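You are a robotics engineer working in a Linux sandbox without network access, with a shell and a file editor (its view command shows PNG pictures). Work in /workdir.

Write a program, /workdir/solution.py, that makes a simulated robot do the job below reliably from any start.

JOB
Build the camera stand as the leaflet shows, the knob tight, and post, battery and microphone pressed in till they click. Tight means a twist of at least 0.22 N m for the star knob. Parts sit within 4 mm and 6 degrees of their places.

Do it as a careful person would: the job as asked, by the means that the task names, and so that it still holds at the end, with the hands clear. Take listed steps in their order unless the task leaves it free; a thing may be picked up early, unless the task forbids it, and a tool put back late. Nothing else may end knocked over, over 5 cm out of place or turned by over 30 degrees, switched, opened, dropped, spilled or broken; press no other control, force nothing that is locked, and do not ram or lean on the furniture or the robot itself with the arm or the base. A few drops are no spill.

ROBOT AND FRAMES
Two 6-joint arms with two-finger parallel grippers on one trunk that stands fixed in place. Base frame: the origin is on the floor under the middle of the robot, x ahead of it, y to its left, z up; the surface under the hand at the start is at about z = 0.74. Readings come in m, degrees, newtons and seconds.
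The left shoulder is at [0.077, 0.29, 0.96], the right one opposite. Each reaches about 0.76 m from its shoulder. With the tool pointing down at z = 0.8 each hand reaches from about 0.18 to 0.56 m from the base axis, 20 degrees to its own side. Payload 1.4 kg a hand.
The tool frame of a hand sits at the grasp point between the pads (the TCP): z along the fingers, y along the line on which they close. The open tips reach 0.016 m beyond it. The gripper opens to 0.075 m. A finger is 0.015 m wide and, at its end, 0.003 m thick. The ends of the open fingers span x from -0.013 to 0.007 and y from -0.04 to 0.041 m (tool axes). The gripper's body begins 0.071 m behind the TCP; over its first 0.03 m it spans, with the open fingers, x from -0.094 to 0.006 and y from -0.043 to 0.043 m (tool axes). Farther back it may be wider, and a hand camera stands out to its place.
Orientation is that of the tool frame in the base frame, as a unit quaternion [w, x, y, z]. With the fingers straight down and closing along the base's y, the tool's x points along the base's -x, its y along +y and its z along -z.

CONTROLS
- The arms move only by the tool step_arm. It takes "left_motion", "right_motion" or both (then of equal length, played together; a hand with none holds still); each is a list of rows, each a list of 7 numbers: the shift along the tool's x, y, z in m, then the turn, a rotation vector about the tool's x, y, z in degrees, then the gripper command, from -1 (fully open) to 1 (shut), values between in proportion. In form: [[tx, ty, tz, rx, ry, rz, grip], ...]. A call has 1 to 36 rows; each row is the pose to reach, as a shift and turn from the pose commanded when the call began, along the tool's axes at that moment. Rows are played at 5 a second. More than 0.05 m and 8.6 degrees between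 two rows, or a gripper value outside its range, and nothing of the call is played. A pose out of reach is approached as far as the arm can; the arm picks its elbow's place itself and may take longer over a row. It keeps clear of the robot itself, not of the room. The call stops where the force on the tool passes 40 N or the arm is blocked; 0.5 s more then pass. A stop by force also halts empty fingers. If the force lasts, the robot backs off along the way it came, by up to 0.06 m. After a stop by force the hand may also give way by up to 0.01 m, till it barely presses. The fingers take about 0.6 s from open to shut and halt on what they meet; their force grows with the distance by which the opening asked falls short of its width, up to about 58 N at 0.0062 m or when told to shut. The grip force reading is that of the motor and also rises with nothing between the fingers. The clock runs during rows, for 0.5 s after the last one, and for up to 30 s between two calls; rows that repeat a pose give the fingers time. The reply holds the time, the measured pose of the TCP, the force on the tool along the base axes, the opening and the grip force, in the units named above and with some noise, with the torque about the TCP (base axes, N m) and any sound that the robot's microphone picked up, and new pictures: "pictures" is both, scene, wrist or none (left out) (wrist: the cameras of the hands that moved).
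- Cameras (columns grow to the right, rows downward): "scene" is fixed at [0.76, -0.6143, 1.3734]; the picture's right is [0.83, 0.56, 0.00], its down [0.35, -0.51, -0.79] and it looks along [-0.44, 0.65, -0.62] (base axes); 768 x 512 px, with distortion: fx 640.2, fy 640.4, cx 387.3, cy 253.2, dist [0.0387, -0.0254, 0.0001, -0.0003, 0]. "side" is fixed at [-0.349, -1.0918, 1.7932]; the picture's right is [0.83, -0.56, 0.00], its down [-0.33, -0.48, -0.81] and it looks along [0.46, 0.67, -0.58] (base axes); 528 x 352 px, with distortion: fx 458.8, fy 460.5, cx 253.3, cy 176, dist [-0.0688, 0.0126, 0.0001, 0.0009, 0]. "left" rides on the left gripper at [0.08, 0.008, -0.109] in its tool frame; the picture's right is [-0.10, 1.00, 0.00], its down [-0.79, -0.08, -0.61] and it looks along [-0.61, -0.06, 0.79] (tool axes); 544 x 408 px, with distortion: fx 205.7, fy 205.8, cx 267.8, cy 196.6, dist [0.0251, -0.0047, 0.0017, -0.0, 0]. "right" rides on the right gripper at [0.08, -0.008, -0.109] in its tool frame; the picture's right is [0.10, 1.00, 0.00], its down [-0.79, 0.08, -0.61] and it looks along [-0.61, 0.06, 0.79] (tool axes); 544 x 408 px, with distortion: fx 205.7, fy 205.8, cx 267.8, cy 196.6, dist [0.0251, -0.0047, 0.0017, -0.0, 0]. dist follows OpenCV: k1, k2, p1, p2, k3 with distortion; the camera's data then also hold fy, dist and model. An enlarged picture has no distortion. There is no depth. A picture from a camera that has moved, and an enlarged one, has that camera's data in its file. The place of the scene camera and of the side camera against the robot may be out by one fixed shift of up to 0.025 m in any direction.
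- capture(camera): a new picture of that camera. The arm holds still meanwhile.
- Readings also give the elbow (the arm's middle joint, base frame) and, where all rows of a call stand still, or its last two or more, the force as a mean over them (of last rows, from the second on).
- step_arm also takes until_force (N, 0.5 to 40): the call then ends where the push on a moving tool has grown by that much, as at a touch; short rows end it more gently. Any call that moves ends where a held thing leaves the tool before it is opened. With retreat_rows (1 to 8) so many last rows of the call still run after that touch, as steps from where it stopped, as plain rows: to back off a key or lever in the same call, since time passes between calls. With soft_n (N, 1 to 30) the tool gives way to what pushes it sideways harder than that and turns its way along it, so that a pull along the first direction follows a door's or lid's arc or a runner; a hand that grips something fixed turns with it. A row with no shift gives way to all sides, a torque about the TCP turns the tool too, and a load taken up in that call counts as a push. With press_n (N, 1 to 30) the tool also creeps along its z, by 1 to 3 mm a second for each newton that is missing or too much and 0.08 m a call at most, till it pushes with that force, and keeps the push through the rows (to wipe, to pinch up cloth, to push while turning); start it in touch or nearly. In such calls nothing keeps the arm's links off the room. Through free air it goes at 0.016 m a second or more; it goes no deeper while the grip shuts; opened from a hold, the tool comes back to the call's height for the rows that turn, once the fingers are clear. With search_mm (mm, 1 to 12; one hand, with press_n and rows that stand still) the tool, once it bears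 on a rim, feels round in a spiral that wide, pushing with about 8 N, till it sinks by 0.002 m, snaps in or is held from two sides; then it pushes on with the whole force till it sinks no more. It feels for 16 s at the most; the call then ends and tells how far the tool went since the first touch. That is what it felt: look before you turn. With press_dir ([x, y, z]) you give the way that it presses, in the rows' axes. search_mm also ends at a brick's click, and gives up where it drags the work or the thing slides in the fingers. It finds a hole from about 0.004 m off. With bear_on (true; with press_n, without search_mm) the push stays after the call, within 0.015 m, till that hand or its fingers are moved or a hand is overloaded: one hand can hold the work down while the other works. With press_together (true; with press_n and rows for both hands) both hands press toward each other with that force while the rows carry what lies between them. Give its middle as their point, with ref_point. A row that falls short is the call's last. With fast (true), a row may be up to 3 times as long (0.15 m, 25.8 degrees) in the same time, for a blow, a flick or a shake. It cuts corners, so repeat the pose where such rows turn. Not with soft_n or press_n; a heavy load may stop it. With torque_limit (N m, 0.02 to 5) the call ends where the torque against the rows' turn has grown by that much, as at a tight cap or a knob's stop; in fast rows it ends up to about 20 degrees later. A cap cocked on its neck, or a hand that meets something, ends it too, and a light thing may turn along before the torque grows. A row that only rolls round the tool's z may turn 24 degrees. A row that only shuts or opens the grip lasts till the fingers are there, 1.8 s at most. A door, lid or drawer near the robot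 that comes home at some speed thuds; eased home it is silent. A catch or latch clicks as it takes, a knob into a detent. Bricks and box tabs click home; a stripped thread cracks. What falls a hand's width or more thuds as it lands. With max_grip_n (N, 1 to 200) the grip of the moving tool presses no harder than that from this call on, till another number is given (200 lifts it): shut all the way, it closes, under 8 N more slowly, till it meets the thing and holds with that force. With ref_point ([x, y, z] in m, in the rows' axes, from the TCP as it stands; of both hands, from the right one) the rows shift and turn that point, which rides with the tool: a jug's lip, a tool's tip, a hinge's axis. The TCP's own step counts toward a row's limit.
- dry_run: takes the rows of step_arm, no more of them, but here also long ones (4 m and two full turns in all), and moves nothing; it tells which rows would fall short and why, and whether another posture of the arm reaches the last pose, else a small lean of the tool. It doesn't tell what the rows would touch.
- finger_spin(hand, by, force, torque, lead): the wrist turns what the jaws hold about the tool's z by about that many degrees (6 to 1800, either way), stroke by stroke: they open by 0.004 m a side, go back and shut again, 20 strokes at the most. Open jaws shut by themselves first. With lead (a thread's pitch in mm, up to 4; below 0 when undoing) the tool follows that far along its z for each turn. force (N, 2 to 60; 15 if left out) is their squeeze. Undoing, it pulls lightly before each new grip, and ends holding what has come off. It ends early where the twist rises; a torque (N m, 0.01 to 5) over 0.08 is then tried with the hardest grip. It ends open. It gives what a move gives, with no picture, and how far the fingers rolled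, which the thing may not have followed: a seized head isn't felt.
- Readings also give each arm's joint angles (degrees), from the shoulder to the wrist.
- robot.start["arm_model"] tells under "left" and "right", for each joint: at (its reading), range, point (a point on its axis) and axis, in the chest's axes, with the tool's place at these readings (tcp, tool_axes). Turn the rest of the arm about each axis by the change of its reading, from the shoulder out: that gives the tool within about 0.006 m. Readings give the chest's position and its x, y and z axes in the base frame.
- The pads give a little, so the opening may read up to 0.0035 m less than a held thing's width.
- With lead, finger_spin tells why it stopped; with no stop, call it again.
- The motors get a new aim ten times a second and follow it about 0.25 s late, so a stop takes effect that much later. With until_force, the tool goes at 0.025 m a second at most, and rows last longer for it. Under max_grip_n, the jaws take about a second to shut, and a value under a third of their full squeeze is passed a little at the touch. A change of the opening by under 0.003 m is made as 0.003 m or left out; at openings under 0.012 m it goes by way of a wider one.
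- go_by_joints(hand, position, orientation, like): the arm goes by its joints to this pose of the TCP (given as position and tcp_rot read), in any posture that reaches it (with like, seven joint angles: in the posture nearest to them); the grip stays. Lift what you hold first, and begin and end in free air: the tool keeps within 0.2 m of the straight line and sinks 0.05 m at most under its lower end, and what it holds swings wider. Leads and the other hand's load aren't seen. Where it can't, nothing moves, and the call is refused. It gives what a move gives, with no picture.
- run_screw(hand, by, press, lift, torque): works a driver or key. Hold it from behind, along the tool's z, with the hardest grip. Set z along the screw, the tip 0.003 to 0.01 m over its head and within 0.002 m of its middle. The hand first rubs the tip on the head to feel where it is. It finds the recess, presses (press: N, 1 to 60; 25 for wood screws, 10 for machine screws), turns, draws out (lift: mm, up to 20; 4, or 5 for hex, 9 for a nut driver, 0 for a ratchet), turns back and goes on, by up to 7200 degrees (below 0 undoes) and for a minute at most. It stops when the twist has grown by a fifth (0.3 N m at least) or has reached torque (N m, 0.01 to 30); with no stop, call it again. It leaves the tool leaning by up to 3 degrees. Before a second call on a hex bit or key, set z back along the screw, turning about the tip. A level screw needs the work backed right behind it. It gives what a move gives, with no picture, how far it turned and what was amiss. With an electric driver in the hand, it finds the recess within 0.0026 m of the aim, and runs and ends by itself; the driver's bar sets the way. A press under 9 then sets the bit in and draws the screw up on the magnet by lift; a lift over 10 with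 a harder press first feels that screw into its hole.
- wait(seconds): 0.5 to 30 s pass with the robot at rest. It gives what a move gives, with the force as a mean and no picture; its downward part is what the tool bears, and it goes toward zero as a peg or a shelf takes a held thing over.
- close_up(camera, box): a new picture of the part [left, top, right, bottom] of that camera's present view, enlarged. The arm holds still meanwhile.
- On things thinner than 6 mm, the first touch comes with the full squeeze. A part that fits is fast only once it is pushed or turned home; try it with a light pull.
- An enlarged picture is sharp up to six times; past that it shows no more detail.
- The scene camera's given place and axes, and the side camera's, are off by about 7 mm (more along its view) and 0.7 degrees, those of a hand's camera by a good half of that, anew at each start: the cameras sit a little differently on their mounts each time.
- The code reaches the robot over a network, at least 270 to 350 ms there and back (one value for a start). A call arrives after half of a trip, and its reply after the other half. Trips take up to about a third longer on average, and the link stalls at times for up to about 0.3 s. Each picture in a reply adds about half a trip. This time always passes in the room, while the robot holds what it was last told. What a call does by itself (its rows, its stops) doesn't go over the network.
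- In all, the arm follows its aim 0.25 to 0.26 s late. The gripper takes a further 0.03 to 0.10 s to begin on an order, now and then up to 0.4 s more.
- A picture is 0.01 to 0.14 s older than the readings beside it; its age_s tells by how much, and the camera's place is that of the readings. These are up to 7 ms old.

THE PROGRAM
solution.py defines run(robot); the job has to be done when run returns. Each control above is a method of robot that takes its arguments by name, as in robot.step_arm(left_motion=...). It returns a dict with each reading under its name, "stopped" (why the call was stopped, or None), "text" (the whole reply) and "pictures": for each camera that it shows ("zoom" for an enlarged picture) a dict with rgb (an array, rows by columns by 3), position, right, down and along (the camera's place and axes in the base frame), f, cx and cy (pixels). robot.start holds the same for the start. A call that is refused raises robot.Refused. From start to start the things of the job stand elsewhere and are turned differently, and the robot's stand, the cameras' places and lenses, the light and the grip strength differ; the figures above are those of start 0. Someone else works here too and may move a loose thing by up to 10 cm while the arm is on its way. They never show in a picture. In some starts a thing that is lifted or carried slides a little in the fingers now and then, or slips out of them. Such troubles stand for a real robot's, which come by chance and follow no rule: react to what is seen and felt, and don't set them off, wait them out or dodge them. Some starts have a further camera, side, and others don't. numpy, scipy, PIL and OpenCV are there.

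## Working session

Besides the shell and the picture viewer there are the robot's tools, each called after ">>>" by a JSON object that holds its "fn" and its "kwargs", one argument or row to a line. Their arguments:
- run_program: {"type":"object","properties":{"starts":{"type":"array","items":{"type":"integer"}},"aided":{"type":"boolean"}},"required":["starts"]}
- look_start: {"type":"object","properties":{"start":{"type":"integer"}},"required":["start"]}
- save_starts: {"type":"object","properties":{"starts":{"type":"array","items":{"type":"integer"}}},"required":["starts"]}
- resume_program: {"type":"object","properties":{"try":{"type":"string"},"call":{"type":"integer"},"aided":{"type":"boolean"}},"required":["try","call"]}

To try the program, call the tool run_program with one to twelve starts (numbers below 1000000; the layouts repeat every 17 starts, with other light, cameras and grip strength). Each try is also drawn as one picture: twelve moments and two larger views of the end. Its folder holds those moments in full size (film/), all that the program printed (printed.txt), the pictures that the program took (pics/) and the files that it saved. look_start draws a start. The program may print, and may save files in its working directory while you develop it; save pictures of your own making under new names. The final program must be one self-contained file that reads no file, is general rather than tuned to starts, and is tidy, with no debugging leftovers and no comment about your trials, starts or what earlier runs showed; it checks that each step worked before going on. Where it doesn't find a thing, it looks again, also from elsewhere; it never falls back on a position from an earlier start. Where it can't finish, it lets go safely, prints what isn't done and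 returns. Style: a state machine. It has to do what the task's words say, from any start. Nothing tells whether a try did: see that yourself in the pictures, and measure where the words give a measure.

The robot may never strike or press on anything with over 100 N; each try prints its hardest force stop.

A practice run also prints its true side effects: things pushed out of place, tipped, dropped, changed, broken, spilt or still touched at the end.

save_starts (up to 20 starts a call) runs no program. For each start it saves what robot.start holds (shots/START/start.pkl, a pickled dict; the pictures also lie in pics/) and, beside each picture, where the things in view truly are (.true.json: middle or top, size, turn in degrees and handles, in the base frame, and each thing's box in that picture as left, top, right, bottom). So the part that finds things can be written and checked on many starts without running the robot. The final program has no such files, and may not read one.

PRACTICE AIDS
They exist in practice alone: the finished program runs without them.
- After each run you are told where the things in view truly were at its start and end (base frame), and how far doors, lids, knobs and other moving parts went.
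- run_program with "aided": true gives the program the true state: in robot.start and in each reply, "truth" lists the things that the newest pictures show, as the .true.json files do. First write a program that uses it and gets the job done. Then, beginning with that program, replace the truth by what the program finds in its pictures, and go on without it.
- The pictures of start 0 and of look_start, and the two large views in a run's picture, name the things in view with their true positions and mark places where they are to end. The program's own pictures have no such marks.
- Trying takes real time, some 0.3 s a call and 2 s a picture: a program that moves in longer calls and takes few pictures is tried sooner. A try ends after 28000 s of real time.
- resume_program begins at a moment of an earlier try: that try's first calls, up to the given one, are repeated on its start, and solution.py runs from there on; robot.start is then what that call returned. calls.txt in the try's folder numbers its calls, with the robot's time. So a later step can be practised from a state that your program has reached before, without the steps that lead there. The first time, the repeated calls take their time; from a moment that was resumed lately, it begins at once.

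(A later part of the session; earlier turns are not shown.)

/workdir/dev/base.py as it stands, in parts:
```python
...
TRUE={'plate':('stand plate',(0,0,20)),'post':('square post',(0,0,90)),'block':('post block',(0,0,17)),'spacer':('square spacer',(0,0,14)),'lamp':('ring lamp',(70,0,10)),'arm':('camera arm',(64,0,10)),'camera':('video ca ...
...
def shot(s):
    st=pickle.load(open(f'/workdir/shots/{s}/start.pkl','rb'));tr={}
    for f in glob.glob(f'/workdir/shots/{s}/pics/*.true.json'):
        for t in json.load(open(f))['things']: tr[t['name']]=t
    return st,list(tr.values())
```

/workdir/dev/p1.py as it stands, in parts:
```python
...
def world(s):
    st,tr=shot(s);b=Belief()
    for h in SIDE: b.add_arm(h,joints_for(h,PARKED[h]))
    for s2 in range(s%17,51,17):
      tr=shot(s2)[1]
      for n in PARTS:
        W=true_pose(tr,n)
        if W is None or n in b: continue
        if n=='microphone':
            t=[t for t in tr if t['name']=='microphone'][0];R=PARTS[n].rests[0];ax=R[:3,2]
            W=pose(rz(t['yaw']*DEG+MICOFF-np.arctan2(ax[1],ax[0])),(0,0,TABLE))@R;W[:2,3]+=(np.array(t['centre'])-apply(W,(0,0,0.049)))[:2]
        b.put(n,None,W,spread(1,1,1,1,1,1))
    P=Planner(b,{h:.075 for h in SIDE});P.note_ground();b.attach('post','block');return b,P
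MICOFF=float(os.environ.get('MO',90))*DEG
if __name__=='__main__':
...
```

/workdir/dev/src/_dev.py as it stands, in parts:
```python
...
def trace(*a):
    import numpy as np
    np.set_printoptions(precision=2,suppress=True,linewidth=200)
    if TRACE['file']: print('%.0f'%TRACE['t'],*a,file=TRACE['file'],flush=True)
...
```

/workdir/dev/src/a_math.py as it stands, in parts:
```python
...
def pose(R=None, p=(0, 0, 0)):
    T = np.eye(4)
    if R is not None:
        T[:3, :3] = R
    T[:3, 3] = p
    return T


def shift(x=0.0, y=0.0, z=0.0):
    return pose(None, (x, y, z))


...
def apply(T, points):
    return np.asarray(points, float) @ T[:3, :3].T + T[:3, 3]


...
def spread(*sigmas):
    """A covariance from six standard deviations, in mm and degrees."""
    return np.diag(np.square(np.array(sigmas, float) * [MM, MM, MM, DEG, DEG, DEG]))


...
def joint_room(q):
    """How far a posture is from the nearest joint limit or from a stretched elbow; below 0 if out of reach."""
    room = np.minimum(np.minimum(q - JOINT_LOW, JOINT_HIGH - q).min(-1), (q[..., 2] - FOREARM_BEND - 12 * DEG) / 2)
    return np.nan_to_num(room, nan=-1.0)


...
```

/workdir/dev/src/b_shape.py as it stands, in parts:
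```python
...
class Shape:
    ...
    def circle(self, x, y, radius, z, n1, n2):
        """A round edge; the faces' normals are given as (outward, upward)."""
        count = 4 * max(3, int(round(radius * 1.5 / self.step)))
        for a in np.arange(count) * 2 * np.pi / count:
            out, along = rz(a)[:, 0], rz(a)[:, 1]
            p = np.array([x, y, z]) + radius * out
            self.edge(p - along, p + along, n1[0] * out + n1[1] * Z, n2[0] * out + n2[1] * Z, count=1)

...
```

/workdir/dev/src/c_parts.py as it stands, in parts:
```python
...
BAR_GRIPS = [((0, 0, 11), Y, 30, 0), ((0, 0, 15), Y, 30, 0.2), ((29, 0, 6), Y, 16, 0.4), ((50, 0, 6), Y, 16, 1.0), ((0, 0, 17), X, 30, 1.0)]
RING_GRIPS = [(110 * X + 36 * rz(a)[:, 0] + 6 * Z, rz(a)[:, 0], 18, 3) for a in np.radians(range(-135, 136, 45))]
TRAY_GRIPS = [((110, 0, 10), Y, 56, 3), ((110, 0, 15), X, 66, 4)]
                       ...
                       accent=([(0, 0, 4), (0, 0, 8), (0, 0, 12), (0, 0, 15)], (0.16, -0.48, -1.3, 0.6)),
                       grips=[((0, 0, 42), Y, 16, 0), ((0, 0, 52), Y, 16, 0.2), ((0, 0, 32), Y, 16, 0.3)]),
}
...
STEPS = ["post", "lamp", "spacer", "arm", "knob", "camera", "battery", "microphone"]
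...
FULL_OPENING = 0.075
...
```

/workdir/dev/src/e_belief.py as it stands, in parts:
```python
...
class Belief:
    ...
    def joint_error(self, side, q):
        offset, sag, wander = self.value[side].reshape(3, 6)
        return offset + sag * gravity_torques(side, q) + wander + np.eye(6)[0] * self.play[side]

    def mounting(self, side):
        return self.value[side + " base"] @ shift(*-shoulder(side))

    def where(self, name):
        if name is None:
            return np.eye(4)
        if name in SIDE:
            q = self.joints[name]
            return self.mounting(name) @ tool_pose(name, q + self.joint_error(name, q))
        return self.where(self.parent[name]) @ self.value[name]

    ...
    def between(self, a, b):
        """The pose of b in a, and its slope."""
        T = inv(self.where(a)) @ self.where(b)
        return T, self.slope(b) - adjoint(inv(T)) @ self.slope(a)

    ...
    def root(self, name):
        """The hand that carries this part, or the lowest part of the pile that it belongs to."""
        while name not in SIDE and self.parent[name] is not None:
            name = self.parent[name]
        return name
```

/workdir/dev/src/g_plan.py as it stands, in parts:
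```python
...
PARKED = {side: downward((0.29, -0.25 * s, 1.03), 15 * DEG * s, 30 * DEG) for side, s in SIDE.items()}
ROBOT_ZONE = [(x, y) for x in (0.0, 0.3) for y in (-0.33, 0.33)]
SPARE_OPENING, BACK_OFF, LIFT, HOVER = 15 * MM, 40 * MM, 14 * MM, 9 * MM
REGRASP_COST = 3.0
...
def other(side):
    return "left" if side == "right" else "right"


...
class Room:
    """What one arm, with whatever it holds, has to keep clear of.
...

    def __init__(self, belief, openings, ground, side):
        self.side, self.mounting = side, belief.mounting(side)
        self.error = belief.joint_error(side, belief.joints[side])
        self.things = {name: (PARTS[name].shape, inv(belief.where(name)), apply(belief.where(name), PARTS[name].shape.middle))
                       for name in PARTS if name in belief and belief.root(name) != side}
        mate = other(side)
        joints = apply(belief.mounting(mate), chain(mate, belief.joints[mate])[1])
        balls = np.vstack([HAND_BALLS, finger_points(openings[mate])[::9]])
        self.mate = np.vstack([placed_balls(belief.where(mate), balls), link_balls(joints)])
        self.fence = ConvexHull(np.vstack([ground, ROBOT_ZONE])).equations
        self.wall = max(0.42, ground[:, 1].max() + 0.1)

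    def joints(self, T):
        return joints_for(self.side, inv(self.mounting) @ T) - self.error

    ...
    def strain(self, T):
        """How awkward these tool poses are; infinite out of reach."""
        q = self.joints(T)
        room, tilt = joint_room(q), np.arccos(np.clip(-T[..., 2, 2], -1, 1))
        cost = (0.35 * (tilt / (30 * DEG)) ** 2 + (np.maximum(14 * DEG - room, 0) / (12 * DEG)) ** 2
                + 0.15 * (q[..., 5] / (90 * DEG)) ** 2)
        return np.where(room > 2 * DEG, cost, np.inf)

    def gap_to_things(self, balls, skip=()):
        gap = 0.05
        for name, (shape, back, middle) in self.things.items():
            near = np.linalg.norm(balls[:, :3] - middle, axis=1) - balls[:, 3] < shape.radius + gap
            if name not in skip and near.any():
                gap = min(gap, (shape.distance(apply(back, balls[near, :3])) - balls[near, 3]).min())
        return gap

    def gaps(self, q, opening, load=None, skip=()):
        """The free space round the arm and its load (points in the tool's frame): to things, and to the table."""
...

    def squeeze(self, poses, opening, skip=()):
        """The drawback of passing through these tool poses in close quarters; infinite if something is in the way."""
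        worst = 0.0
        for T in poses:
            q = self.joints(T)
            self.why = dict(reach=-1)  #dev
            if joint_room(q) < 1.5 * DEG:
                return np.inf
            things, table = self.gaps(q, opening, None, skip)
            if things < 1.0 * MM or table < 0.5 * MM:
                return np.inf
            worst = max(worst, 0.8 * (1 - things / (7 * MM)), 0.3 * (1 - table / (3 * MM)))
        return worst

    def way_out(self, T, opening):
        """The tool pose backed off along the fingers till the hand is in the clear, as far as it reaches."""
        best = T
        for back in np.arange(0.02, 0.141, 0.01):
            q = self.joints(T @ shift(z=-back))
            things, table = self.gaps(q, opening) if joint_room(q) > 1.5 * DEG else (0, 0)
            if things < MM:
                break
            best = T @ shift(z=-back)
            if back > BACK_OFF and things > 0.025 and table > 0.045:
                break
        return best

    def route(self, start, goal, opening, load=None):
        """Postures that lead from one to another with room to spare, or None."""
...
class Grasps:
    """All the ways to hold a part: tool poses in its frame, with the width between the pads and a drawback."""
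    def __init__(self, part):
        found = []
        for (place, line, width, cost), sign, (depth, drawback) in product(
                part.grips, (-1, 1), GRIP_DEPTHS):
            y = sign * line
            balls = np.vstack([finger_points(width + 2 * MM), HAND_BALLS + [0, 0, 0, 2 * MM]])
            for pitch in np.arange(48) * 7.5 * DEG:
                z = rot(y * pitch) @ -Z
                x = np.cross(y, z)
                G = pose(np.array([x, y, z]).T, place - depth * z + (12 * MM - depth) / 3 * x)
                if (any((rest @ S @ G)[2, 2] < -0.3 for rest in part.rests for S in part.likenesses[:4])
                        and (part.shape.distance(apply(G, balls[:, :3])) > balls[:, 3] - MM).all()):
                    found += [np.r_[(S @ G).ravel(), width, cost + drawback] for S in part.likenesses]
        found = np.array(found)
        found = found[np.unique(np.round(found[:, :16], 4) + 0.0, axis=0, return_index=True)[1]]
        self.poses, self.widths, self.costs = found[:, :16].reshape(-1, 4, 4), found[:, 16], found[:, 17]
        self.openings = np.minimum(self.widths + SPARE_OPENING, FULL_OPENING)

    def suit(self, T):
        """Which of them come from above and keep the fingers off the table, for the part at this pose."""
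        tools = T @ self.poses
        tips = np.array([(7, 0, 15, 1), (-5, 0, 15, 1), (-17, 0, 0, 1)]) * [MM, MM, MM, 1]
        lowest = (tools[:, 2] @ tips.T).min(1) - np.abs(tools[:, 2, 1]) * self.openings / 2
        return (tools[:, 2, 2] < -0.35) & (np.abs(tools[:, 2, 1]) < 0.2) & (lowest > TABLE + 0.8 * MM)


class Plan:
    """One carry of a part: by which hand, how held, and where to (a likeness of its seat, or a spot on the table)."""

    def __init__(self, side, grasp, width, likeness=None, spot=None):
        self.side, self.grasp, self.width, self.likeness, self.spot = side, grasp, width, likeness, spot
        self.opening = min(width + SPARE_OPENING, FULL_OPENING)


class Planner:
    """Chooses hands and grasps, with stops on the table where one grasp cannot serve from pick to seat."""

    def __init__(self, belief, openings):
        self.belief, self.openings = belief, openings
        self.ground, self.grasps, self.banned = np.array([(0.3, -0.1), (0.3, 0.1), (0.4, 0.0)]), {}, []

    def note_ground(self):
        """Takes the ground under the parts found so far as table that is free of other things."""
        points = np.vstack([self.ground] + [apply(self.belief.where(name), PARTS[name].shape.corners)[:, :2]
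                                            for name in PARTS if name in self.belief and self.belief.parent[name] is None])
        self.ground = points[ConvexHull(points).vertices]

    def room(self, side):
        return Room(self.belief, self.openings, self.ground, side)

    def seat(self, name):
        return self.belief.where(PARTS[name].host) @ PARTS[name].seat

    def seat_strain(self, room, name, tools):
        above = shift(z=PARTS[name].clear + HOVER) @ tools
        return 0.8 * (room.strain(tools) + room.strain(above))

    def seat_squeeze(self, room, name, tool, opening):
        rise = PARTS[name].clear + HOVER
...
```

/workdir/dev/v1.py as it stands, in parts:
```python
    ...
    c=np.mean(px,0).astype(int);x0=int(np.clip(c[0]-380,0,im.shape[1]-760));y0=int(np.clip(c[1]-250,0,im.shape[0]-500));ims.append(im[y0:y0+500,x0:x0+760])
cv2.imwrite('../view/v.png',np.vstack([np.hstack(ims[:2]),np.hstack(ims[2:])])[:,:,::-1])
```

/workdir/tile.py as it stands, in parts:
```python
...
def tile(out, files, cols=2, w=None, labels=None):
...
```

```bash
cd /workdir/dev; cat o1.txt | tail -5; python3 - <<'E'
s=open('src/c_parts.py').read()
s=s.replace("grips=[((0, 0, 42), Y, 16, 0), ((0, 0, 52), Y, 16, 0.2), ((0, 0, 32), Y, 16, 0.3)]","grips=[((0, 0, 40), Y, 16, 0), ((0, 0, 53), Y, 16, 0.1), ((0, 0, 78), Y, 25, 0.6)]")
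s=s.replace("for a in np.radians(range(-135, 136, 45))]","for a in np.arange(-6, 7) * np.pi / 8]")
open('src/c_parts.py','w').write(s)
s=open('src/g_plan.py').read()
s=s.replace("for y in (-0.33, 0.33)]\n","for y in (-0.38, 0.38)]\n",1)
# room: future stand
s=s.replace('''    def __init__(self, belief, openings, ground, side):
        self.side, self.mounting = side, belief.mounting(side)
        self.error = belief.joint_error(side, belief.joints[side])
        self.things = {name: (PARTS[name].shape, inv(belief.where(name)), apply(belief.where(name), PARTS[name].shape.middle))
                       for name in PARTS if name in belief and belief.root(name) != side}
''','''    def __init__(self, belief, openings, ground, side, seated=()):
        self.side, self.mounting = side, belief.mounting(side)
        self.error = belief.joint_error(side, belief.joints[side])
        self.poses = {name: belief.where(name) for name in PARTS if name in belief and belief.root(name) != side}
        for name in seated:
            self.poses[name] = self.seat(name)
        self.things = {name: (PARTS[name].shape, inv(T), apply(T, PARTS[name].shape.middle))
                       for name, T in self.poses.items()}
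''')
s=s.replace('''    def joints(self, T):
''','''    def seat(self, name):
        return self.poses[PARTS[name].host] @ PARTS[name].seat

    def joints(self, T):
''')
i=s.index('    def suit(self, T):')
s=s[:i]+'''    def suit(self, T):
        """Which of them come from above and keep the fingers off the table, for the part at this pose."""
        tools = T @ self.poses
        tips = np.array([(7, 0, 15, 1), (-5, 0, 15, 1), (-17, 0, 0, 1)]) * [MM, MM, MM, 1]
        slope = np.abs(tools[:, 2, 1])
        lowest = (tools[:, 2] @ tips.T).min(1) - slope * (self.widths / 2 + 5 * MM)
        return (tools[:, 2, 2] < -0.2) & (slope < self.steepest) & (lowest > TABLE + 0.8 * MM)


class Plan:
    """One carry of a part: by which hand, how held, and where to (a likeness of its seat, or a spot on the table).

    A small part may be taken askew by a turn about the upright; it comes round as the fingers close.
    """

    def __init__(self, side, grasp, width, skew=0.0, likeness=None, spot=None):
        self.side, self.grasp, self.width, self.skew = side, grasp, width, skew
        self.likeness, self.spot = likeness, spot

    def pick(self, here):
        return askew(here @ self.grasp, self.skew)

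    def opening(self, here):
        return opening_for(self.width, here @ self.grasp, self.skew)


def askew(tools, skew):
    turned = tools.copy()
    turned[..., :3, :3] = rz(skew) @ tools[..., :3, :3]
    return turned


def opening_for(width, tool, skew=0.0):
    """How wide to come at a part; less so where one finger is nearer to the table than the other."""
    spare = SPARE_OPENING if abs(tool[2, 1]) < 0.2 else SPARE_OPENING / 2
    return min(width / np.cos(skew) + spare + 0.02 * abs(np.tan(skew)), FULL_OPENING)


class Planner:
    """Chooses hands and grasps, with stops on the table where one grasp cannot serve from pick to seat."""

    def __init__(self, belief, openings):
        self.belief, self.openings = belief, openings
        self.ground, self.grasps, self.banned = np.array([(0.3, -0.1), (0.3, 0.1), (0.4, 0.0)]), {}, []

    def note_ground(self):
        """Takes the ground under the parts found so far as table that is free of other things."""
        loose = [name for name in PARTS if name in self.belief and self.belief.parent[name] is None]
        points = np.vstack([self.ground] + [apply(self.belief.where(n), PARTS[n].shape.corners)[:, :2] for n in loose])
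        self.ground = points[ConvexHull(points).vertices]

    def room(self, side, seated=()):
        return Room(self.belief, self.openings, self.ground, side, seated)

    def lift_for(self, name):
        """How far a part has to rise to come free of what it stands in."""
        parent = self.belief.parent[name]
        return LIFT + (0 if parent is None or parent in SIDE else 26 * MM if parent == "block" else PARTS[name].clear)

    def spots(self, name, rest, rooms):
        """Poses on free, known table for a part in this resting pose, each with a drawback for close neighbours."""
        part, edges = PARTS[name], ConvexHull(self.ground).equations
        skin = apply(rest, part.skin[::len(part.skin) // 40 + 1])
        period = 2 * np.pi / (len(part.turns) if abs(rest[2, 2]) > 0.9 else 1)
        places = [np.array([x, y, TABLE]) for x in np.arange(0.25, 0.6, 0.03) for y in np.arange(-0.33, 0.34, 0.035)
                  if (edges @ [x, y, 1]).max() < -0.02]
        tries = [pose(rz(yaw), place) for place in places for yaw in np.arange(0, period - 0.01, 15 * DEG)]
        found = []
        for k in np.random.default_rng(0).permutation(len(tries)):
            points = apply(tries[k], skin)
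            if (points[:, :2] @ edges[:, :2].T + edges[:, 2]).max() < 0:
                gap = min(room.gap_to_things(np.c_[points, np.zeros(len(points))], [name]) for room in rooms)
                if gap > 0.012:
                    found.append((tries[k] @ rest, max(0.0, 1 - gap / 0.04)))
            if len(found) == 260:
                break
        return found

    def plan(self, name, width=None, seated=(), early=False):
        """The next carry of a part that lies somewhere or is held (by this width); None if there is no way.

        With `seated`, it plans as if those parts were mounted. With `early` as well, the part is first
        taken to a spot now, from where it can be mounted then.
        """
        if name not in self.grasps:
            self.grasps[name] = Grasps(PARTS[name])
        search = Search(self, name, width, seated, early)
        best = search.best()
        if best is None or best[0] > REGRASP_COST + 2.5:
            for rest in PARTS[name].rests:
                search.add_spots(rest)
                best = search.best()
                if best is not None:
                    break
        trace("plan", name, len(seated), early, best and (best[1].side, round(float(best[0]), 2), best[1].width, (best[1].grasp[:3, 3] * 1e3).round().tolist(), "skew", round(best[1].skew / DEG), "tilt", round(np.degrees(np.arccos(-(search.here @ best[1].grasp)[2, 2]))), None if best[1].spot is None else best[1].spot[:2, 3].round(2).tolist()))  #dev
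        return best and best[1]


class Search:
    """The cheapest chain of carries. Costs start from reach alone; close quarters are checked on the best chain only."""

    def __init__(self, planner, name, width, seated, early):
        belief, part, grasps = planner.belief, PARTS[name], planner.grasps[name]
        self.planner, self.name, self.early, self.here = planner, name, early, belief.where(name)
        self.later = {side: planner.room(side, seated) for side in SIDE}
        self.now = {side: planner.room(side) for side in SIDE} if early else self.later
        self.holder = belief.parent[name] if belief.parent[name] in SIDE else None
        pickable = grasps.suit(self.here) & (self.holder is None)
        useful = np.flatnonzero(np.any([pickable] + [grasps.suit(shift(z=TABLE) @ rest) for rest in part.rests], 0))
        self.sides, self.useful = np.repeat(list(SIDE), len(useful)), np.tile(useful, 2)
        self.poses, self.widths, self.costs = (a[self.useful] for a in (grasps.poses, grasps.widths, grasps.costs))
        pickable = pickable[self.useful]
        if self.holder:
            self.poses = np.concatenate([self.poses, [belief.between(name, self.holder)[0]]])
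            self.sides, self.widths, self.costs, pickable = map(
                np.append, (self.sides, self.widths, self.costs, pickable), (self.holder, width, 0, False))
        small = part.shape.radius < 0.06 and belief.parent[name] is None
        self.skews = np.radians([0, -20, 20, -35, 35][:5 if small and len(part.turns) > 12 else 3 if small else 1])
        self.goals = self.later["left"].seat(name) @ np.array(part.goals)
        self.picking = np.full((len(self.poses), len(self.skews)), np.inf)
        self.seating = np.full((len(self.poses), len(self.goals)), np.inf)
        for side, room in self.later.items():
            mine = (self.sides == side) & pickable
            tools = self.here @ self.poses[mine]
            costs = self.costs[mine] + 4 * np.maximum(np.abs(tools[:, 2, 1]) - 0.1, 0)
            for tool in (T for banned, hand, T in planner.banned if (banned, hand) == (name, side)):
                costs = costs + 2.5 * (np.abs(tools - tool).max((1, 2)) < 0.2)
            for j, skew in enumerate(self.skews):
                self.picking[mine, j] = 0.6 * room.strain(askew(tools, skew)) + costs + 4 * abs(skew)
            mine = (self.sides == side) & (self.costs < 3)
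            tools = self.goals @ self.poses[mine, None]
            self.seating[mine] = 0.8 * (room.strain(tools) + room.strain(shift(z=part.clear + HOVER) @ tools))
        self.spots, self.resting, self.checked = [], np.zeros((len(self.poses), 0), np.float32), set()
        if self.holder:
            self.picking[-1, 0] = 0.0
            self.checked.add(("pick", len(self.poses) - 1, 0))

    def add_spots(self, rest):
        spots = self.planner.spots(self.name, rest, {self.now["left"], self.later["left"]})
        suits = self.planner.grasps[self.name].suit(shift(z=TABLE) @ rest)[self.useful]
        suits &= np.abs((rest @ self.poses)[:len(suits), 2, 1]) < 0.55
        if self.holder:
            suits = np.append(suits, (rest @ self.poses[-1])[2, 2] < -0.2)
        resting = np.full((len(self.poses), len(spots)), np.inf, np.float32)
        for side, room in self.later.items():
            mine = (self.sides == side) & suits
            sloping = 4 * np.maximum(np.abs((rest @ self.poses[mine])[:, 2, 1]) - 0.1, 0)
            for j, (T, drawback) in enumerate(spots):
                resting[mine, j] = 0.6 * room.strain(T @ self.poses[mine]) + drawback / 2 + sloping
        self.spots += [T for T, _ in spots]
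        self.resting = np.hstack([self.resting, resting])

    def check(self, table, key, rooms, tool, rise, skew=0.0):
        """Adds the cost of close quarters to an entry, once; True if that changed little."""
        if key in self.checked:
            return True
        self.checked.add(key)
        side, width = self.sides[key[1]], self.widths[key[1]]
        opening, tool = opening_for(width, tool, skew), askew(tool, skew)
        added = max(room[side].close_quarters(self.name, tool, opening, rise) for room in rooms)
        table[key[1:]] += added
        return added < 0.05

    def best(self):
        """The cost of the cheapest chain and its first carry."""
        part, lift = PARTS[self.name], self.planner.lift_for(self.name)
        live = np.flatnonzero(np.isfinite(self.resting).any(1))
        for _ in range(1500):
            picking, direct = self.picking.min(1), self.seating.min(1)
            onward, stopping, from_spot = direct, [np.full(len(direct), np.inf)], []
            while len(live) and len(from_spot) < 3 and not (from_spot and np.isfinite(picking + onward).any()):
                totals = self.resting[live] + (self.costs + onward)[live, None].astype(np.float32)
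                from_spot.append((totals.min(0), live[totals.argmin(0)]))
                stopping.append(stopping[0].copy())
                stopping[-1][live] = (self.resting[live] + from_spot[-1][0]).min(1) + REGRASP_COST
                onward = np.minimum(direct, stopping[-1])
            costs = picking + (stopping[-1] if self.early else onward)
            k = first = int(np.argmin(costs))
            if not np.isfinite(costs[k]):
                return None
            s = int(np.argmin(self.picking[k]))
            sound = self.check(self.picking, ("pick", k, s), [self.now], self.here @ self.poses[k], lift, self.skews[s])
            stops, level = [], len(from_spot)
            while stopping[level][k] < direct[k] or (self.early and not stops):
                level -= 1
                j = int(np.argmin(self.resting[k] + from_spot[level][0]))
                stops.append(self.spots[j])
                for k in (k, from_spot[level][1][j]):
                    sound &= self.check(self.resting, ("rest", k, j), [self.now, self.later][:1 + self.early],
                                        self.spots[j] @ self.poses[k], LIFT)
            g = int(np.argmin(self.seating[k]))
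            sound &= self.check(self.seating, ("seat", k, g), [self.later], self.goals[g] @ self.poses[k], part.clear + HOVER)
            if sound:
                return costs[first], Plan(str(self.sides[first]), self.poses[first], self.widths[first], self.skews[s],
                                          *((None, stops[0]) if stops else (part.goals[g], None)))
        return None
'''
s=s.replace("        self.openings = np.minimum(self.widths + SPARE_OPENING, FULL_OPENING)\n","        self.steepest = 0.6 if len(part.turns) > 12 else 0.2\n")
i=s.index('    def squeeze(');j=s.index('    def way_out')
s=s[:i]+'''    def close_quarters(self, name, tool, opening, rise):
        """The drawback of taking or leaving a part with this tool pose; infinite if something is in the way."""
        worst = 0.0
        for T in (tool, shift(z=rise) @ tool, tool @ shift(z=-BACK_OFF / 2), tool @ shift(z=-BACK_OFF),
                  shift(z=rise / 2) @ tool)[:4 + (rise > 2 * LIFT)]:
            q = self.joints(T)
            self.why = dict(reach=-1)  #dev
            if joint_room(q) < 1.5 * DEG:
                return np.inf
            things, table = self.gaps(q, opening, None, [name])
            if things < 1.0 * MM or table < 0.0:
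                return np.inf
            worst = max(worst, 0.8 * (1 - things / (7 * MM)), 0.3 * (1 - table / (3 * MM)))
        return worst

'''+s[j:]
s=s.replace("(rest @ S @ G)[2, 2] < -0.3 for rest in part.rests for S in part.likenesses[:4]","(rest @ S @ G)[2, 2] < -0.2 for rest in part.rests for S in part.likenesses[:8]")
open('src/g_plan.py','w').write(s)
s=open('p1.py').read()
s=s[:s.index("MICOFF=float")].replace("t['yaw']*DEG+MICOFF","MICS[s%17]*DEG")+'''MICS=dict(zip([0,1,2,3,9,10,11,12,13,14,15,16],[-132,-163,-69,-89,-157,5,10,-53,-19,16,-100,-23]))
for l in open('/workdir/dev/mics.txt'):
    import re;MICS[int(l.split()[0])]=int(re.search(r', (-?\\d+)\\)',l).group(1)) if ')' in l else 0
def carry(b,P,n,p):
    tl=lambda T:round(np.degrees(np.arccos(-T[2,2])))
    rm=P.room(p.side);A=p.pick(b.where(n));op=p.opening(b.where(n));W=p.spot if p.spot is not None else rm.seat(n)@p.likeness;B=W@p.grasp
    line=f' {p.side[0].upper()}{tl(A)}>{tl(B)}'+('s' if p.spot is not None else '')+('k' if p.skew else '')
    r1=rm.route(b.joints[p.side],rm.joints(rm.way_out(A,op)),op)
    up=P.lift_for(n);rm.things.pop(n);load=apply(inv(p.grasp),PARTS[n].skin)
    r2=rm.route(rm.joints(shift(z=up)@A),rm.joints(shift(z=LIFT if p.spot is not None else PARTS[n].clear+HOVER)@B),p.width,load)
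    b.put(n,None,W,spread(1,1,1,1,1,1));rm=P.room(p.side);op=opening_for(p.width,B);r3=rm.route(rm.joints(rm.way_out(B,op)),b.joints[p.side],op)
    return line+('' if r1 and r2 and r3 else '('+''.join('X' if r is None else str(len(r)) for r in (r1,r2,r3))+')')
if __name__=='__main__':
  G={}
  for s in map(int,sys.argv[1].split(',')):
    b,P=world(s);P.grasps=G;line=f'{s}';t=time.time()
    if len(sys.argv)>2: TRACE['file']=sys.stdout
    for i,n in enumerate(STEPS):
        if i and P.plan(n,seated=STEPS[:i]) is None:
            p=P.plan(n,seated=STEPS[:i],early=True);line+=f' early {n[:4]}'+(carry(b,P,n,p) if p else ' NONE')
    line+=' %.0fs'%(time.time()-t);t=time.time()
    for n in STEPS:
        line+=f' |{n[:2]}'
        for _ in range(4):
            p=P.plan(n)
            if p is None: line+=' NONE';break
            line+=carry(b,P,n,p)
            if p.spot is None: break
        b.put(n,None,P.room('left').seat(n),spread(1,1,1,1,1,1))
    print(line,'%.0fs'%(time.time()-t),flush=True)
'''
open('p1.py','w').write(s)
E
cp o1.txt mics.txt
export OMP_NUM_THREADS=1 OPENBLAS_NUM_THREADS=1; (timeout 550 python3 p1.py 0,1,2,3,4,5,6,7 > o1.txt 2>&1 &) ; timeout 550 python3 p1.py 8,9,10,11,12,13,14,15,16 > o2.txt 2>&1; sleep 5; cat o1.txt o2.txt
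```

```text
0 [0.26 0.17 0.75] -16.0 86 (0.71, -132) dist 0.233 plug off radial 81
1 [0.39 0.33 0.75] 81.0 86 (0.67, -163) dist 0.329 plug off radial 12
2 [0.67 0.14 0.75] 176.0 86 (0.75, -69) dist 0.633 plug off radial 126
3 [0.3  0.18 0.75] 156.0 86 (0.72, -89) dist 0.274 plug off radial 118
Traceback (most recent call last):
  File "/workdir/dev/p1.py", line 30, in <module>
    b,P=world(s);P.grasps=G;line=f'{s}';t=time.time()
        ~~~~~^^^
  File "/workdir/dev/p1.py", line 12, in world
    W=pose(rz(MICS[s%17]*DEG-np.arctan2(ax[1],ax[0])),(0,0,TABLE))@R;W[:2,3]+=(np.array(t['centre'])-apply(W,(0,0,0.049)))[:2]
              ~~~~^^^^^^
KeyError: 8
```

```bash
cd /workdir/dev; pkill -f p1.py; pkill -f f4.py; export OMP_NUM_THREADS=1 OPENBLAS_NUM_THREADS=1; (timeout 200 python3 f4.py 4,5 > o1.txt 2>&1 &); timeout 200 python3 f4.py 6,7,8 > o2.txt 2>&1; sleep 5; cat o1.txt o2.txt
```

```text
4 [0.56 0.28 0.75] 130.0 86 (0.58, 13) dist 0.503 plug off radial -165
5 [0.55 0.23 0.75] 72.0 86 (0.6, -172) dist 0.492 plug off radial 15
6 [0.5  0.16 0.75] 50.0 86 (0.54, 170) dist 0.462 plug off radial 7
7 [ 0.54 -0.1   0.75] 63.0 86 (0.75, 154) dist 0.515 plug off radial -49
8 [0.51 0.18 0.75] 59.0 86 (0.65, 176) dist 0.466 plug off radial 11
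```

```bash
cd /workdir/dev; cat o1.txt o2.txt >> mics.txt; cat > par.sh <<'E'
#!/bin/bash
# par.sh script listA listB [args]
export OMP_NUM_THREADS=1 OPENBLAS_NUM_THREADS=1
timeout 560 python3 $1 $2 $4 > o1.txt 2>&1 &
timeout 560 python3 $1 $3 $4 > o2.txt 2>&1
wait; cat o1.txt o2.txt
E
chmod +x par.sh; ./par.sh p1.py 0,1,2,3,4,5,6,7 8,9,10,11,12,13,14,15,16
```

```text
0 3s |po L15>15 |la L38>38 |sp L15>15 |ar R23>23 |kn L15>15 |ca R8>8 |ba R15>15k |mi R41>45k 4s
1 2s |po L22>22 |la L23>23s L8>8 |sp L8>8 |ar L8>8 |kn L8>8 |ca R30>30 |ba L22>22 |mi L4>4s R41>45 6s
2 2s |po L45>45 |la R30>30 |sp R15>15 |ar R8>8 |kn L45>45 |ca R0>0s R30>30 |ba R30>30 |mi L42>42sk R48>38 5s
3 2s |po L30>30 |la R38>38 |sp L23>23 |ar L30>30 |kn L22>22 |ca R15>15 |ba L38>38sk(X21) R15>15 |mi R41>45 5s
4 2s |po L53>53 |la L30>30s R0>0 |sp R30>30 |ar L0>0s R0>0 |kn R45>45 |ca R8>8(1X1) |ba R15>15 |mi L4>4s R48>38(X32) 6s
5 early lamp NONE 3s |po L22>22 |la NONE |sp L38>38 |ar L8>8 |kn L22>22 |ca R38>38 |ba R38>38 |mi L23>23s(1X2) R41>45 5s
6 1s |po L8>8 |la L15>15 |sp L8>8 |ar L8>8 |kn L15>15 |ca R15>15 |ba R15>15 |mi R36>53(XX1) 3s
7 4s |po L30>30 |la R30>30 |sp L30>30 |ar L30>30 |kn R30>30 |ca R8>8s R22>22 |ba R22>22 |mi R16>16s(1X1) R48>38(14X) 7s
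8 3s |po L30>30 |la R30>30s R38>38 |sp L38>38k |ar R38>38 |kn L30>30 |ca R15>15 |ba R22>22 |mi R50>38 4s
9 3s |po L30>30 |la L30>30 |sp L15>15 |ar R0>0s L15>15 |kn L15>15 |ca R38>38 |ba R30>30 |mi L36>36s R26>60 6s
10 0s |po L8>8 |la R22>22 |sp L15>15 |ar R8>8 |kn L15>15 |ca R8>8 |ba R8>8 |mi R26>60(XX2) 3s
11 3s |po R38>38 |la R38>38s R8>8 |sp R53>53 |ar R0>0 |kn L8>8s R8>8 |ca R8>8s(XX2) R15>15 |ba R15>15 |mi L19>19s R41>45 6s
12 early lamp NONE early micr NONE 18s |po L30>30 |la NONE |sp L38>38 |ar R30>30 |kn R22>22 |ca R15>15 |ba R15>15 |mi NONE 9s
13 5s |po L30>30 |la R38>38s(1X1) L15>15 |sp L15>15 |ar L15>15 |kn L15>15 |ca R15>15 |ba R22>22 |mi L32>32s R41>45 8s
14 2s |po L30>30 |la R0>0 |sp L30>30 |ar R8>8 |kn R0>0 |ca R15>15k(1X1) |ba R15>15 |mi L3>3s(13X) R48>38(24X) 5s
15 3s |po L30>30 |la R45>45 |sp L22>22 |ar L22>22 |kn L22>22 |ca R8>8s R22>22 |ba R22>22 |mi L30>30s R41>45 6s
16 3s |po L0>0(X21) |la L22>22 |sp L22>22 |ar L8>8 |kn L8>8 |ca R15>15k |ba R15>15 |mi L3>3s R41>45 6s
```

```bash
cd /workdir/dev; cat > p2.py <<'E'
from p1 import *
from collections import Counter
def draw(b,P,extra=()):
    im=np.full((420,560,3),255,np.uint8);px=lambda p:np.c_[280-p[:,1]*560,440-(p[:,0]-.1)*600].astype(np.int32)
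    cv2.polylines(im,[px(P.ground)],True,(0,160,0))
    for n in PARTS:
        for h in PARTS[n].shape.hulls: cv2.fillConvexPoly(im,cv2.convexHull(px(apply(b.where(n),h))),(90,90,90) if n!='plate' else (200,200,200))
    for p in extra: cv2.circle(im,tuple(map(int,px(p[None])[0])),2,(0,0,255),-1)
    return im
ims=[]
for a in sys.argv[1:]:
  s,nm=a.split(':');b,P=world(int(s));TRACE['why']=1
  for n in STEPS:
    if n==nm:
        P.grasps[n]=Grasps(PARTS[n]);S=Search(P,n,None,(),False);S.add_spots(PARTS[n].rests[0]);print(a,'spots',len(S.spots))
        for h in SIDE:
            rm=S.later[h];why=lambda c:'ok' if np.isfinite(c) else min(rm.why,key=rm.why.get);m=S.sides==h
            def cq(T,k,rise,sk=0): return why(rm.close_quarters(n,askew(T,sk),opening_for(S.widths[k],T,sk),rise))
            pk=[(k,cq(S.here@S.poses[k],k,LIFT,S.skews[j])) for k,j in np.argwhere(np.isfinite(S.picking)&m[:,None])]
            ok=sorted({k for k,w in pk if w=='ok'})
            print(' ',h,'pick',dict(Counter(w for k,w in pk)),'seat',dict(Counter(cq(S.goals[g]@S.poses[k],k,PARTS[n].clear+HOVER) for k,g in np.argwhere(np.isfinite(S.seating)&m[:,None])[::2])),
              'put',dict(Counter(cq(S.spots[j]@S.poses[ok[i]],ok[i],LIFT) for i,j in np.argwhere(np.isfinite(S.resting[ok]))[:300])))
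        ims.append(draw(b,P,[apply(T,PARTS[n].shape.centre) for T in S.spots]));break
    b.put(n,None,P.room('left').seat(n),spread(1,1,1,1,1,1))
cv2.imwrite('../view/v.png',np.hstack(ims))
E
export OMP_NUM_THREADS=1 OPENBLAS_NUM_THREADS=1; python3 p2.py 5:lamp 12:lamp 12:microphone
```

```text
5:lamp spots 5
  left pick {'ok': 2, 'plate': 1, 'post': 4, 'table': 2} seat {'ok': 55, 'post': 7, 'slope': 4} put {'ok': 2}
  right pick {'ok': 7, 'table': 2, 'camera': 5} seat {'ok': 6} put {'ok': 8, 'reach': 1, 'arm': 3}
12:lamp spots 0
  left pick {'slope': 2, 'table': 9, 'post': 2} seat {'ok': 30, 'post': 1} put {}
  right pick {'post': 6, 'plate': 2, 'ok': 13, 'table': 1, 'battery': 2, 'slope': 4} seat {'ok': 33} put {}
12:microphone spots 260
  left pick {'table': 149, 'slope': 598, 'block': 351, 'ok': 74, 'reach': 5, 'knob': 4, 'lamp': 1} seat {'table': 319, 'lamp': 61, 'spacer': 17, 'plate': 35, 'camera': 179, 'arm': 59, 'post': 8, 'knob': 24} put {'trunk': 43, 'ok': 185, 'block': 21, 'slope': 13, 'reach': 7, 'arm': 14, 'knob': 2, 'plate': 2, 'lamp': 9, 'post': 2, 'spacer': 2}
  right pick {'table': 27, 'knob': 19, 'arm': 6, 'block': 125, 'post': 1} seat {'lamp': 146, 'battery': 32, 'camera': 552, 'arm': 99, 'ok': 10, 'slope': 318, 'knob': 16, 'spacer': 26, 'plate': 16, 'table': 111} put {}
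```

View /workdir/view/v.png

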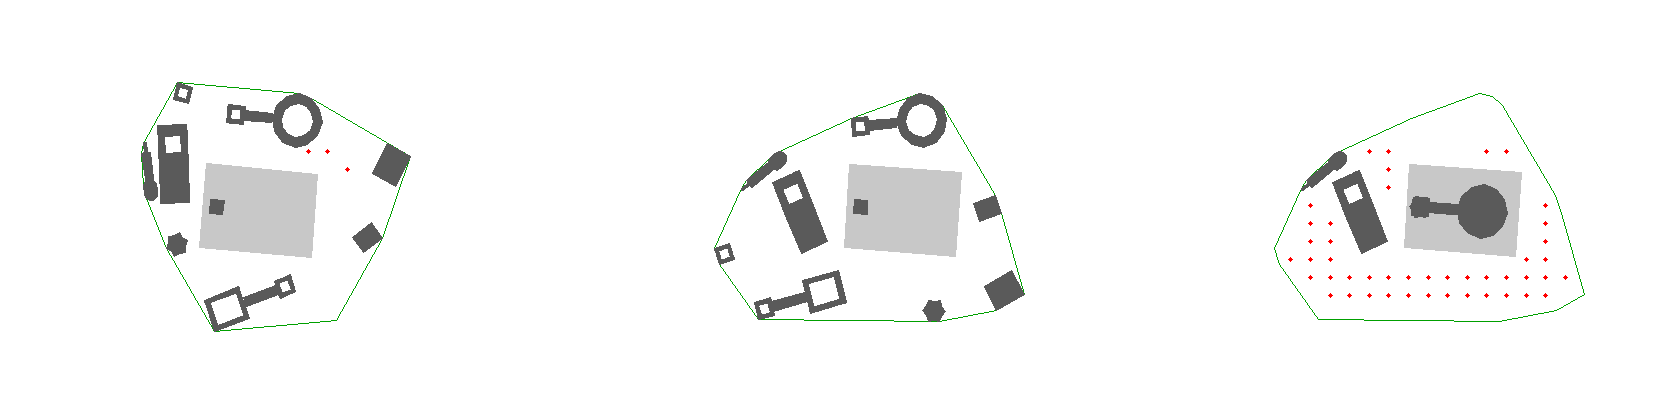

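```bash
cd /workdir/dev; python3 - <<'E'
from p1 import *
names=[v[0] for v in TRUE.values()]
for s in range(17):
    b,P=world(s);tr={}
    for s2 in range(s,51,17): tr.update({t['name']:t for t in shot(s2)[1]})
    pts=np.vstack([apply(b.where(n),PARTS[n].shape.corners)[:,:2] for n in PARTS]);pl=b.where('plate')[:2,3]
    o=[];bl=[]
    for n,t in tr.items():
        if n in names: continue
        c=np.array([apply(pose(rz(t['yaw']*DEG),t['centre']),np.array(t['size'])*[a,d,0]/2)[:2] for a in(-1,1) for d in(-1,1)])
        if t['size'][2]<.01: bl.append(c)
        else: o.append((n,c.min(0).round(2).tolist(),c.max(0).round(2).tolist(),t['size'][2]))
    bl=np.vstack(bl) if bl else None
    print(s,pl,'bbox',pts.min(0),pts.max(0),'blank',None if bl is None else (bl.min(0).round(2).tolist(),bl.max(0).round(2).tolist()),o)
E
```

```text
Traceback (most recent call last):
  File "<stdin>", line 10, in <module>
KeyError: 'yaw'
```

```bash
cd /workdir/dev; python3 - <<'E'
from p1 import *
names=[v[0] for v in TRUE.values()]
for s in range(17):
    b,P=world(s);tr={}
    for s2 in range(s,51,17): tr.update({t['name']:t for t in shot(s2)[1]})
    pts=np.vstack([apply(b.where(n),PARTS[n].shape.corners)[:,:2] for n in PARTS]);pl=b.where('plate')[:2,3]
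    o=[];bl=[]
    for n,t in tr.items():
        if n in names or 'size' not in t: continue
        c=np.array([apply(pose(rz(t.get('yaw',0)*DEG),t['centre']),np.array(t['size'])*[a,d,0]/2)[:2] for a in(-1,1) for d in(-1,1)])
        if t['size'][2]<.01: bl.append(c)
        else: o.append((n[:12],c.min(0).round(2).tolist(),c.max(0).round(2).tolist(),t['size'][2]))
    bl=np.vstack(bl) if bl else None
    print(s,pl,'bbox',pts.min(0),pts.max(0),'blank',None if bl is None else (bl.min(0).round(2).tolist(),bl.max(0).round(2).tolist()),o)
E
```

```text
0 [ 0.41 -0.08] bbox [ 0.22 -0.32] [0.64 0.26] blank None []
1 [0.44 0.07] bbox [ 0.27 -0.15] [0.62 0.38] blank None []
2 [ 0.47 -0.06] bbox [ 0.31 -0.28] [0.74 0.26] blank None []
3 [ 0.47 -0.08] bbox [ 0.29 -0.36] [0.68 0.33] blank None []
4 [ 0.4  -0.17] bbox [ 0.29 -0.28] [0.64 0.35] blank None []
5 [0.48 0.04] bbox [ 0.28 -0.23] [0.7  0.25] blank None []
6 [0.39 0.01] bbox [ 0.22 -0.23] [0.6  0.34] blank None []
7 [ 0.4  -0.04] bbox [ 0.3  -0.32] [0.67 0.31] blank None []
8 [ 0.48 -0.06] bbox [ 0.31 -0.35] [0.69 0.26] blank None []
9 [0.48 0.03] bbox [ 0.3  -0.26] [0.68 0.34] blank None []
10 [ 0.38 -0.11] bbox [ 0.2  -0.34] [0.58 0.27] blank None [('stand leafle', [0.6, -0.29], [0.83, 0.14], 0.265)]
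11 [ 0.47 -0.15] bbox [ 0.29 -0.35] [0.67 0.29] blank None []
12 [ 0.48 -0.11] bbox [ 0.3  -0.33] [0.68 0.22] blank None []
13 [ 0.44 -0.02] bbox [ 0.26 -0.23] [0.65 0.24] blank None []
14 [ 0.37 -0.06] bbox [ 0.2  -0.29] [0.58 0.25] blank None [('stand leafle', [0.63, -0.33], [0.86, 0.11], 0.265)]
15 [ 0.48 -0.03] bbox [ 0.3  -0.24] [0.72 0.29] blank None []
16 [0.39 0.01] bbox [ 0.22 -0.26] [0.58 0.31] blank None []
```

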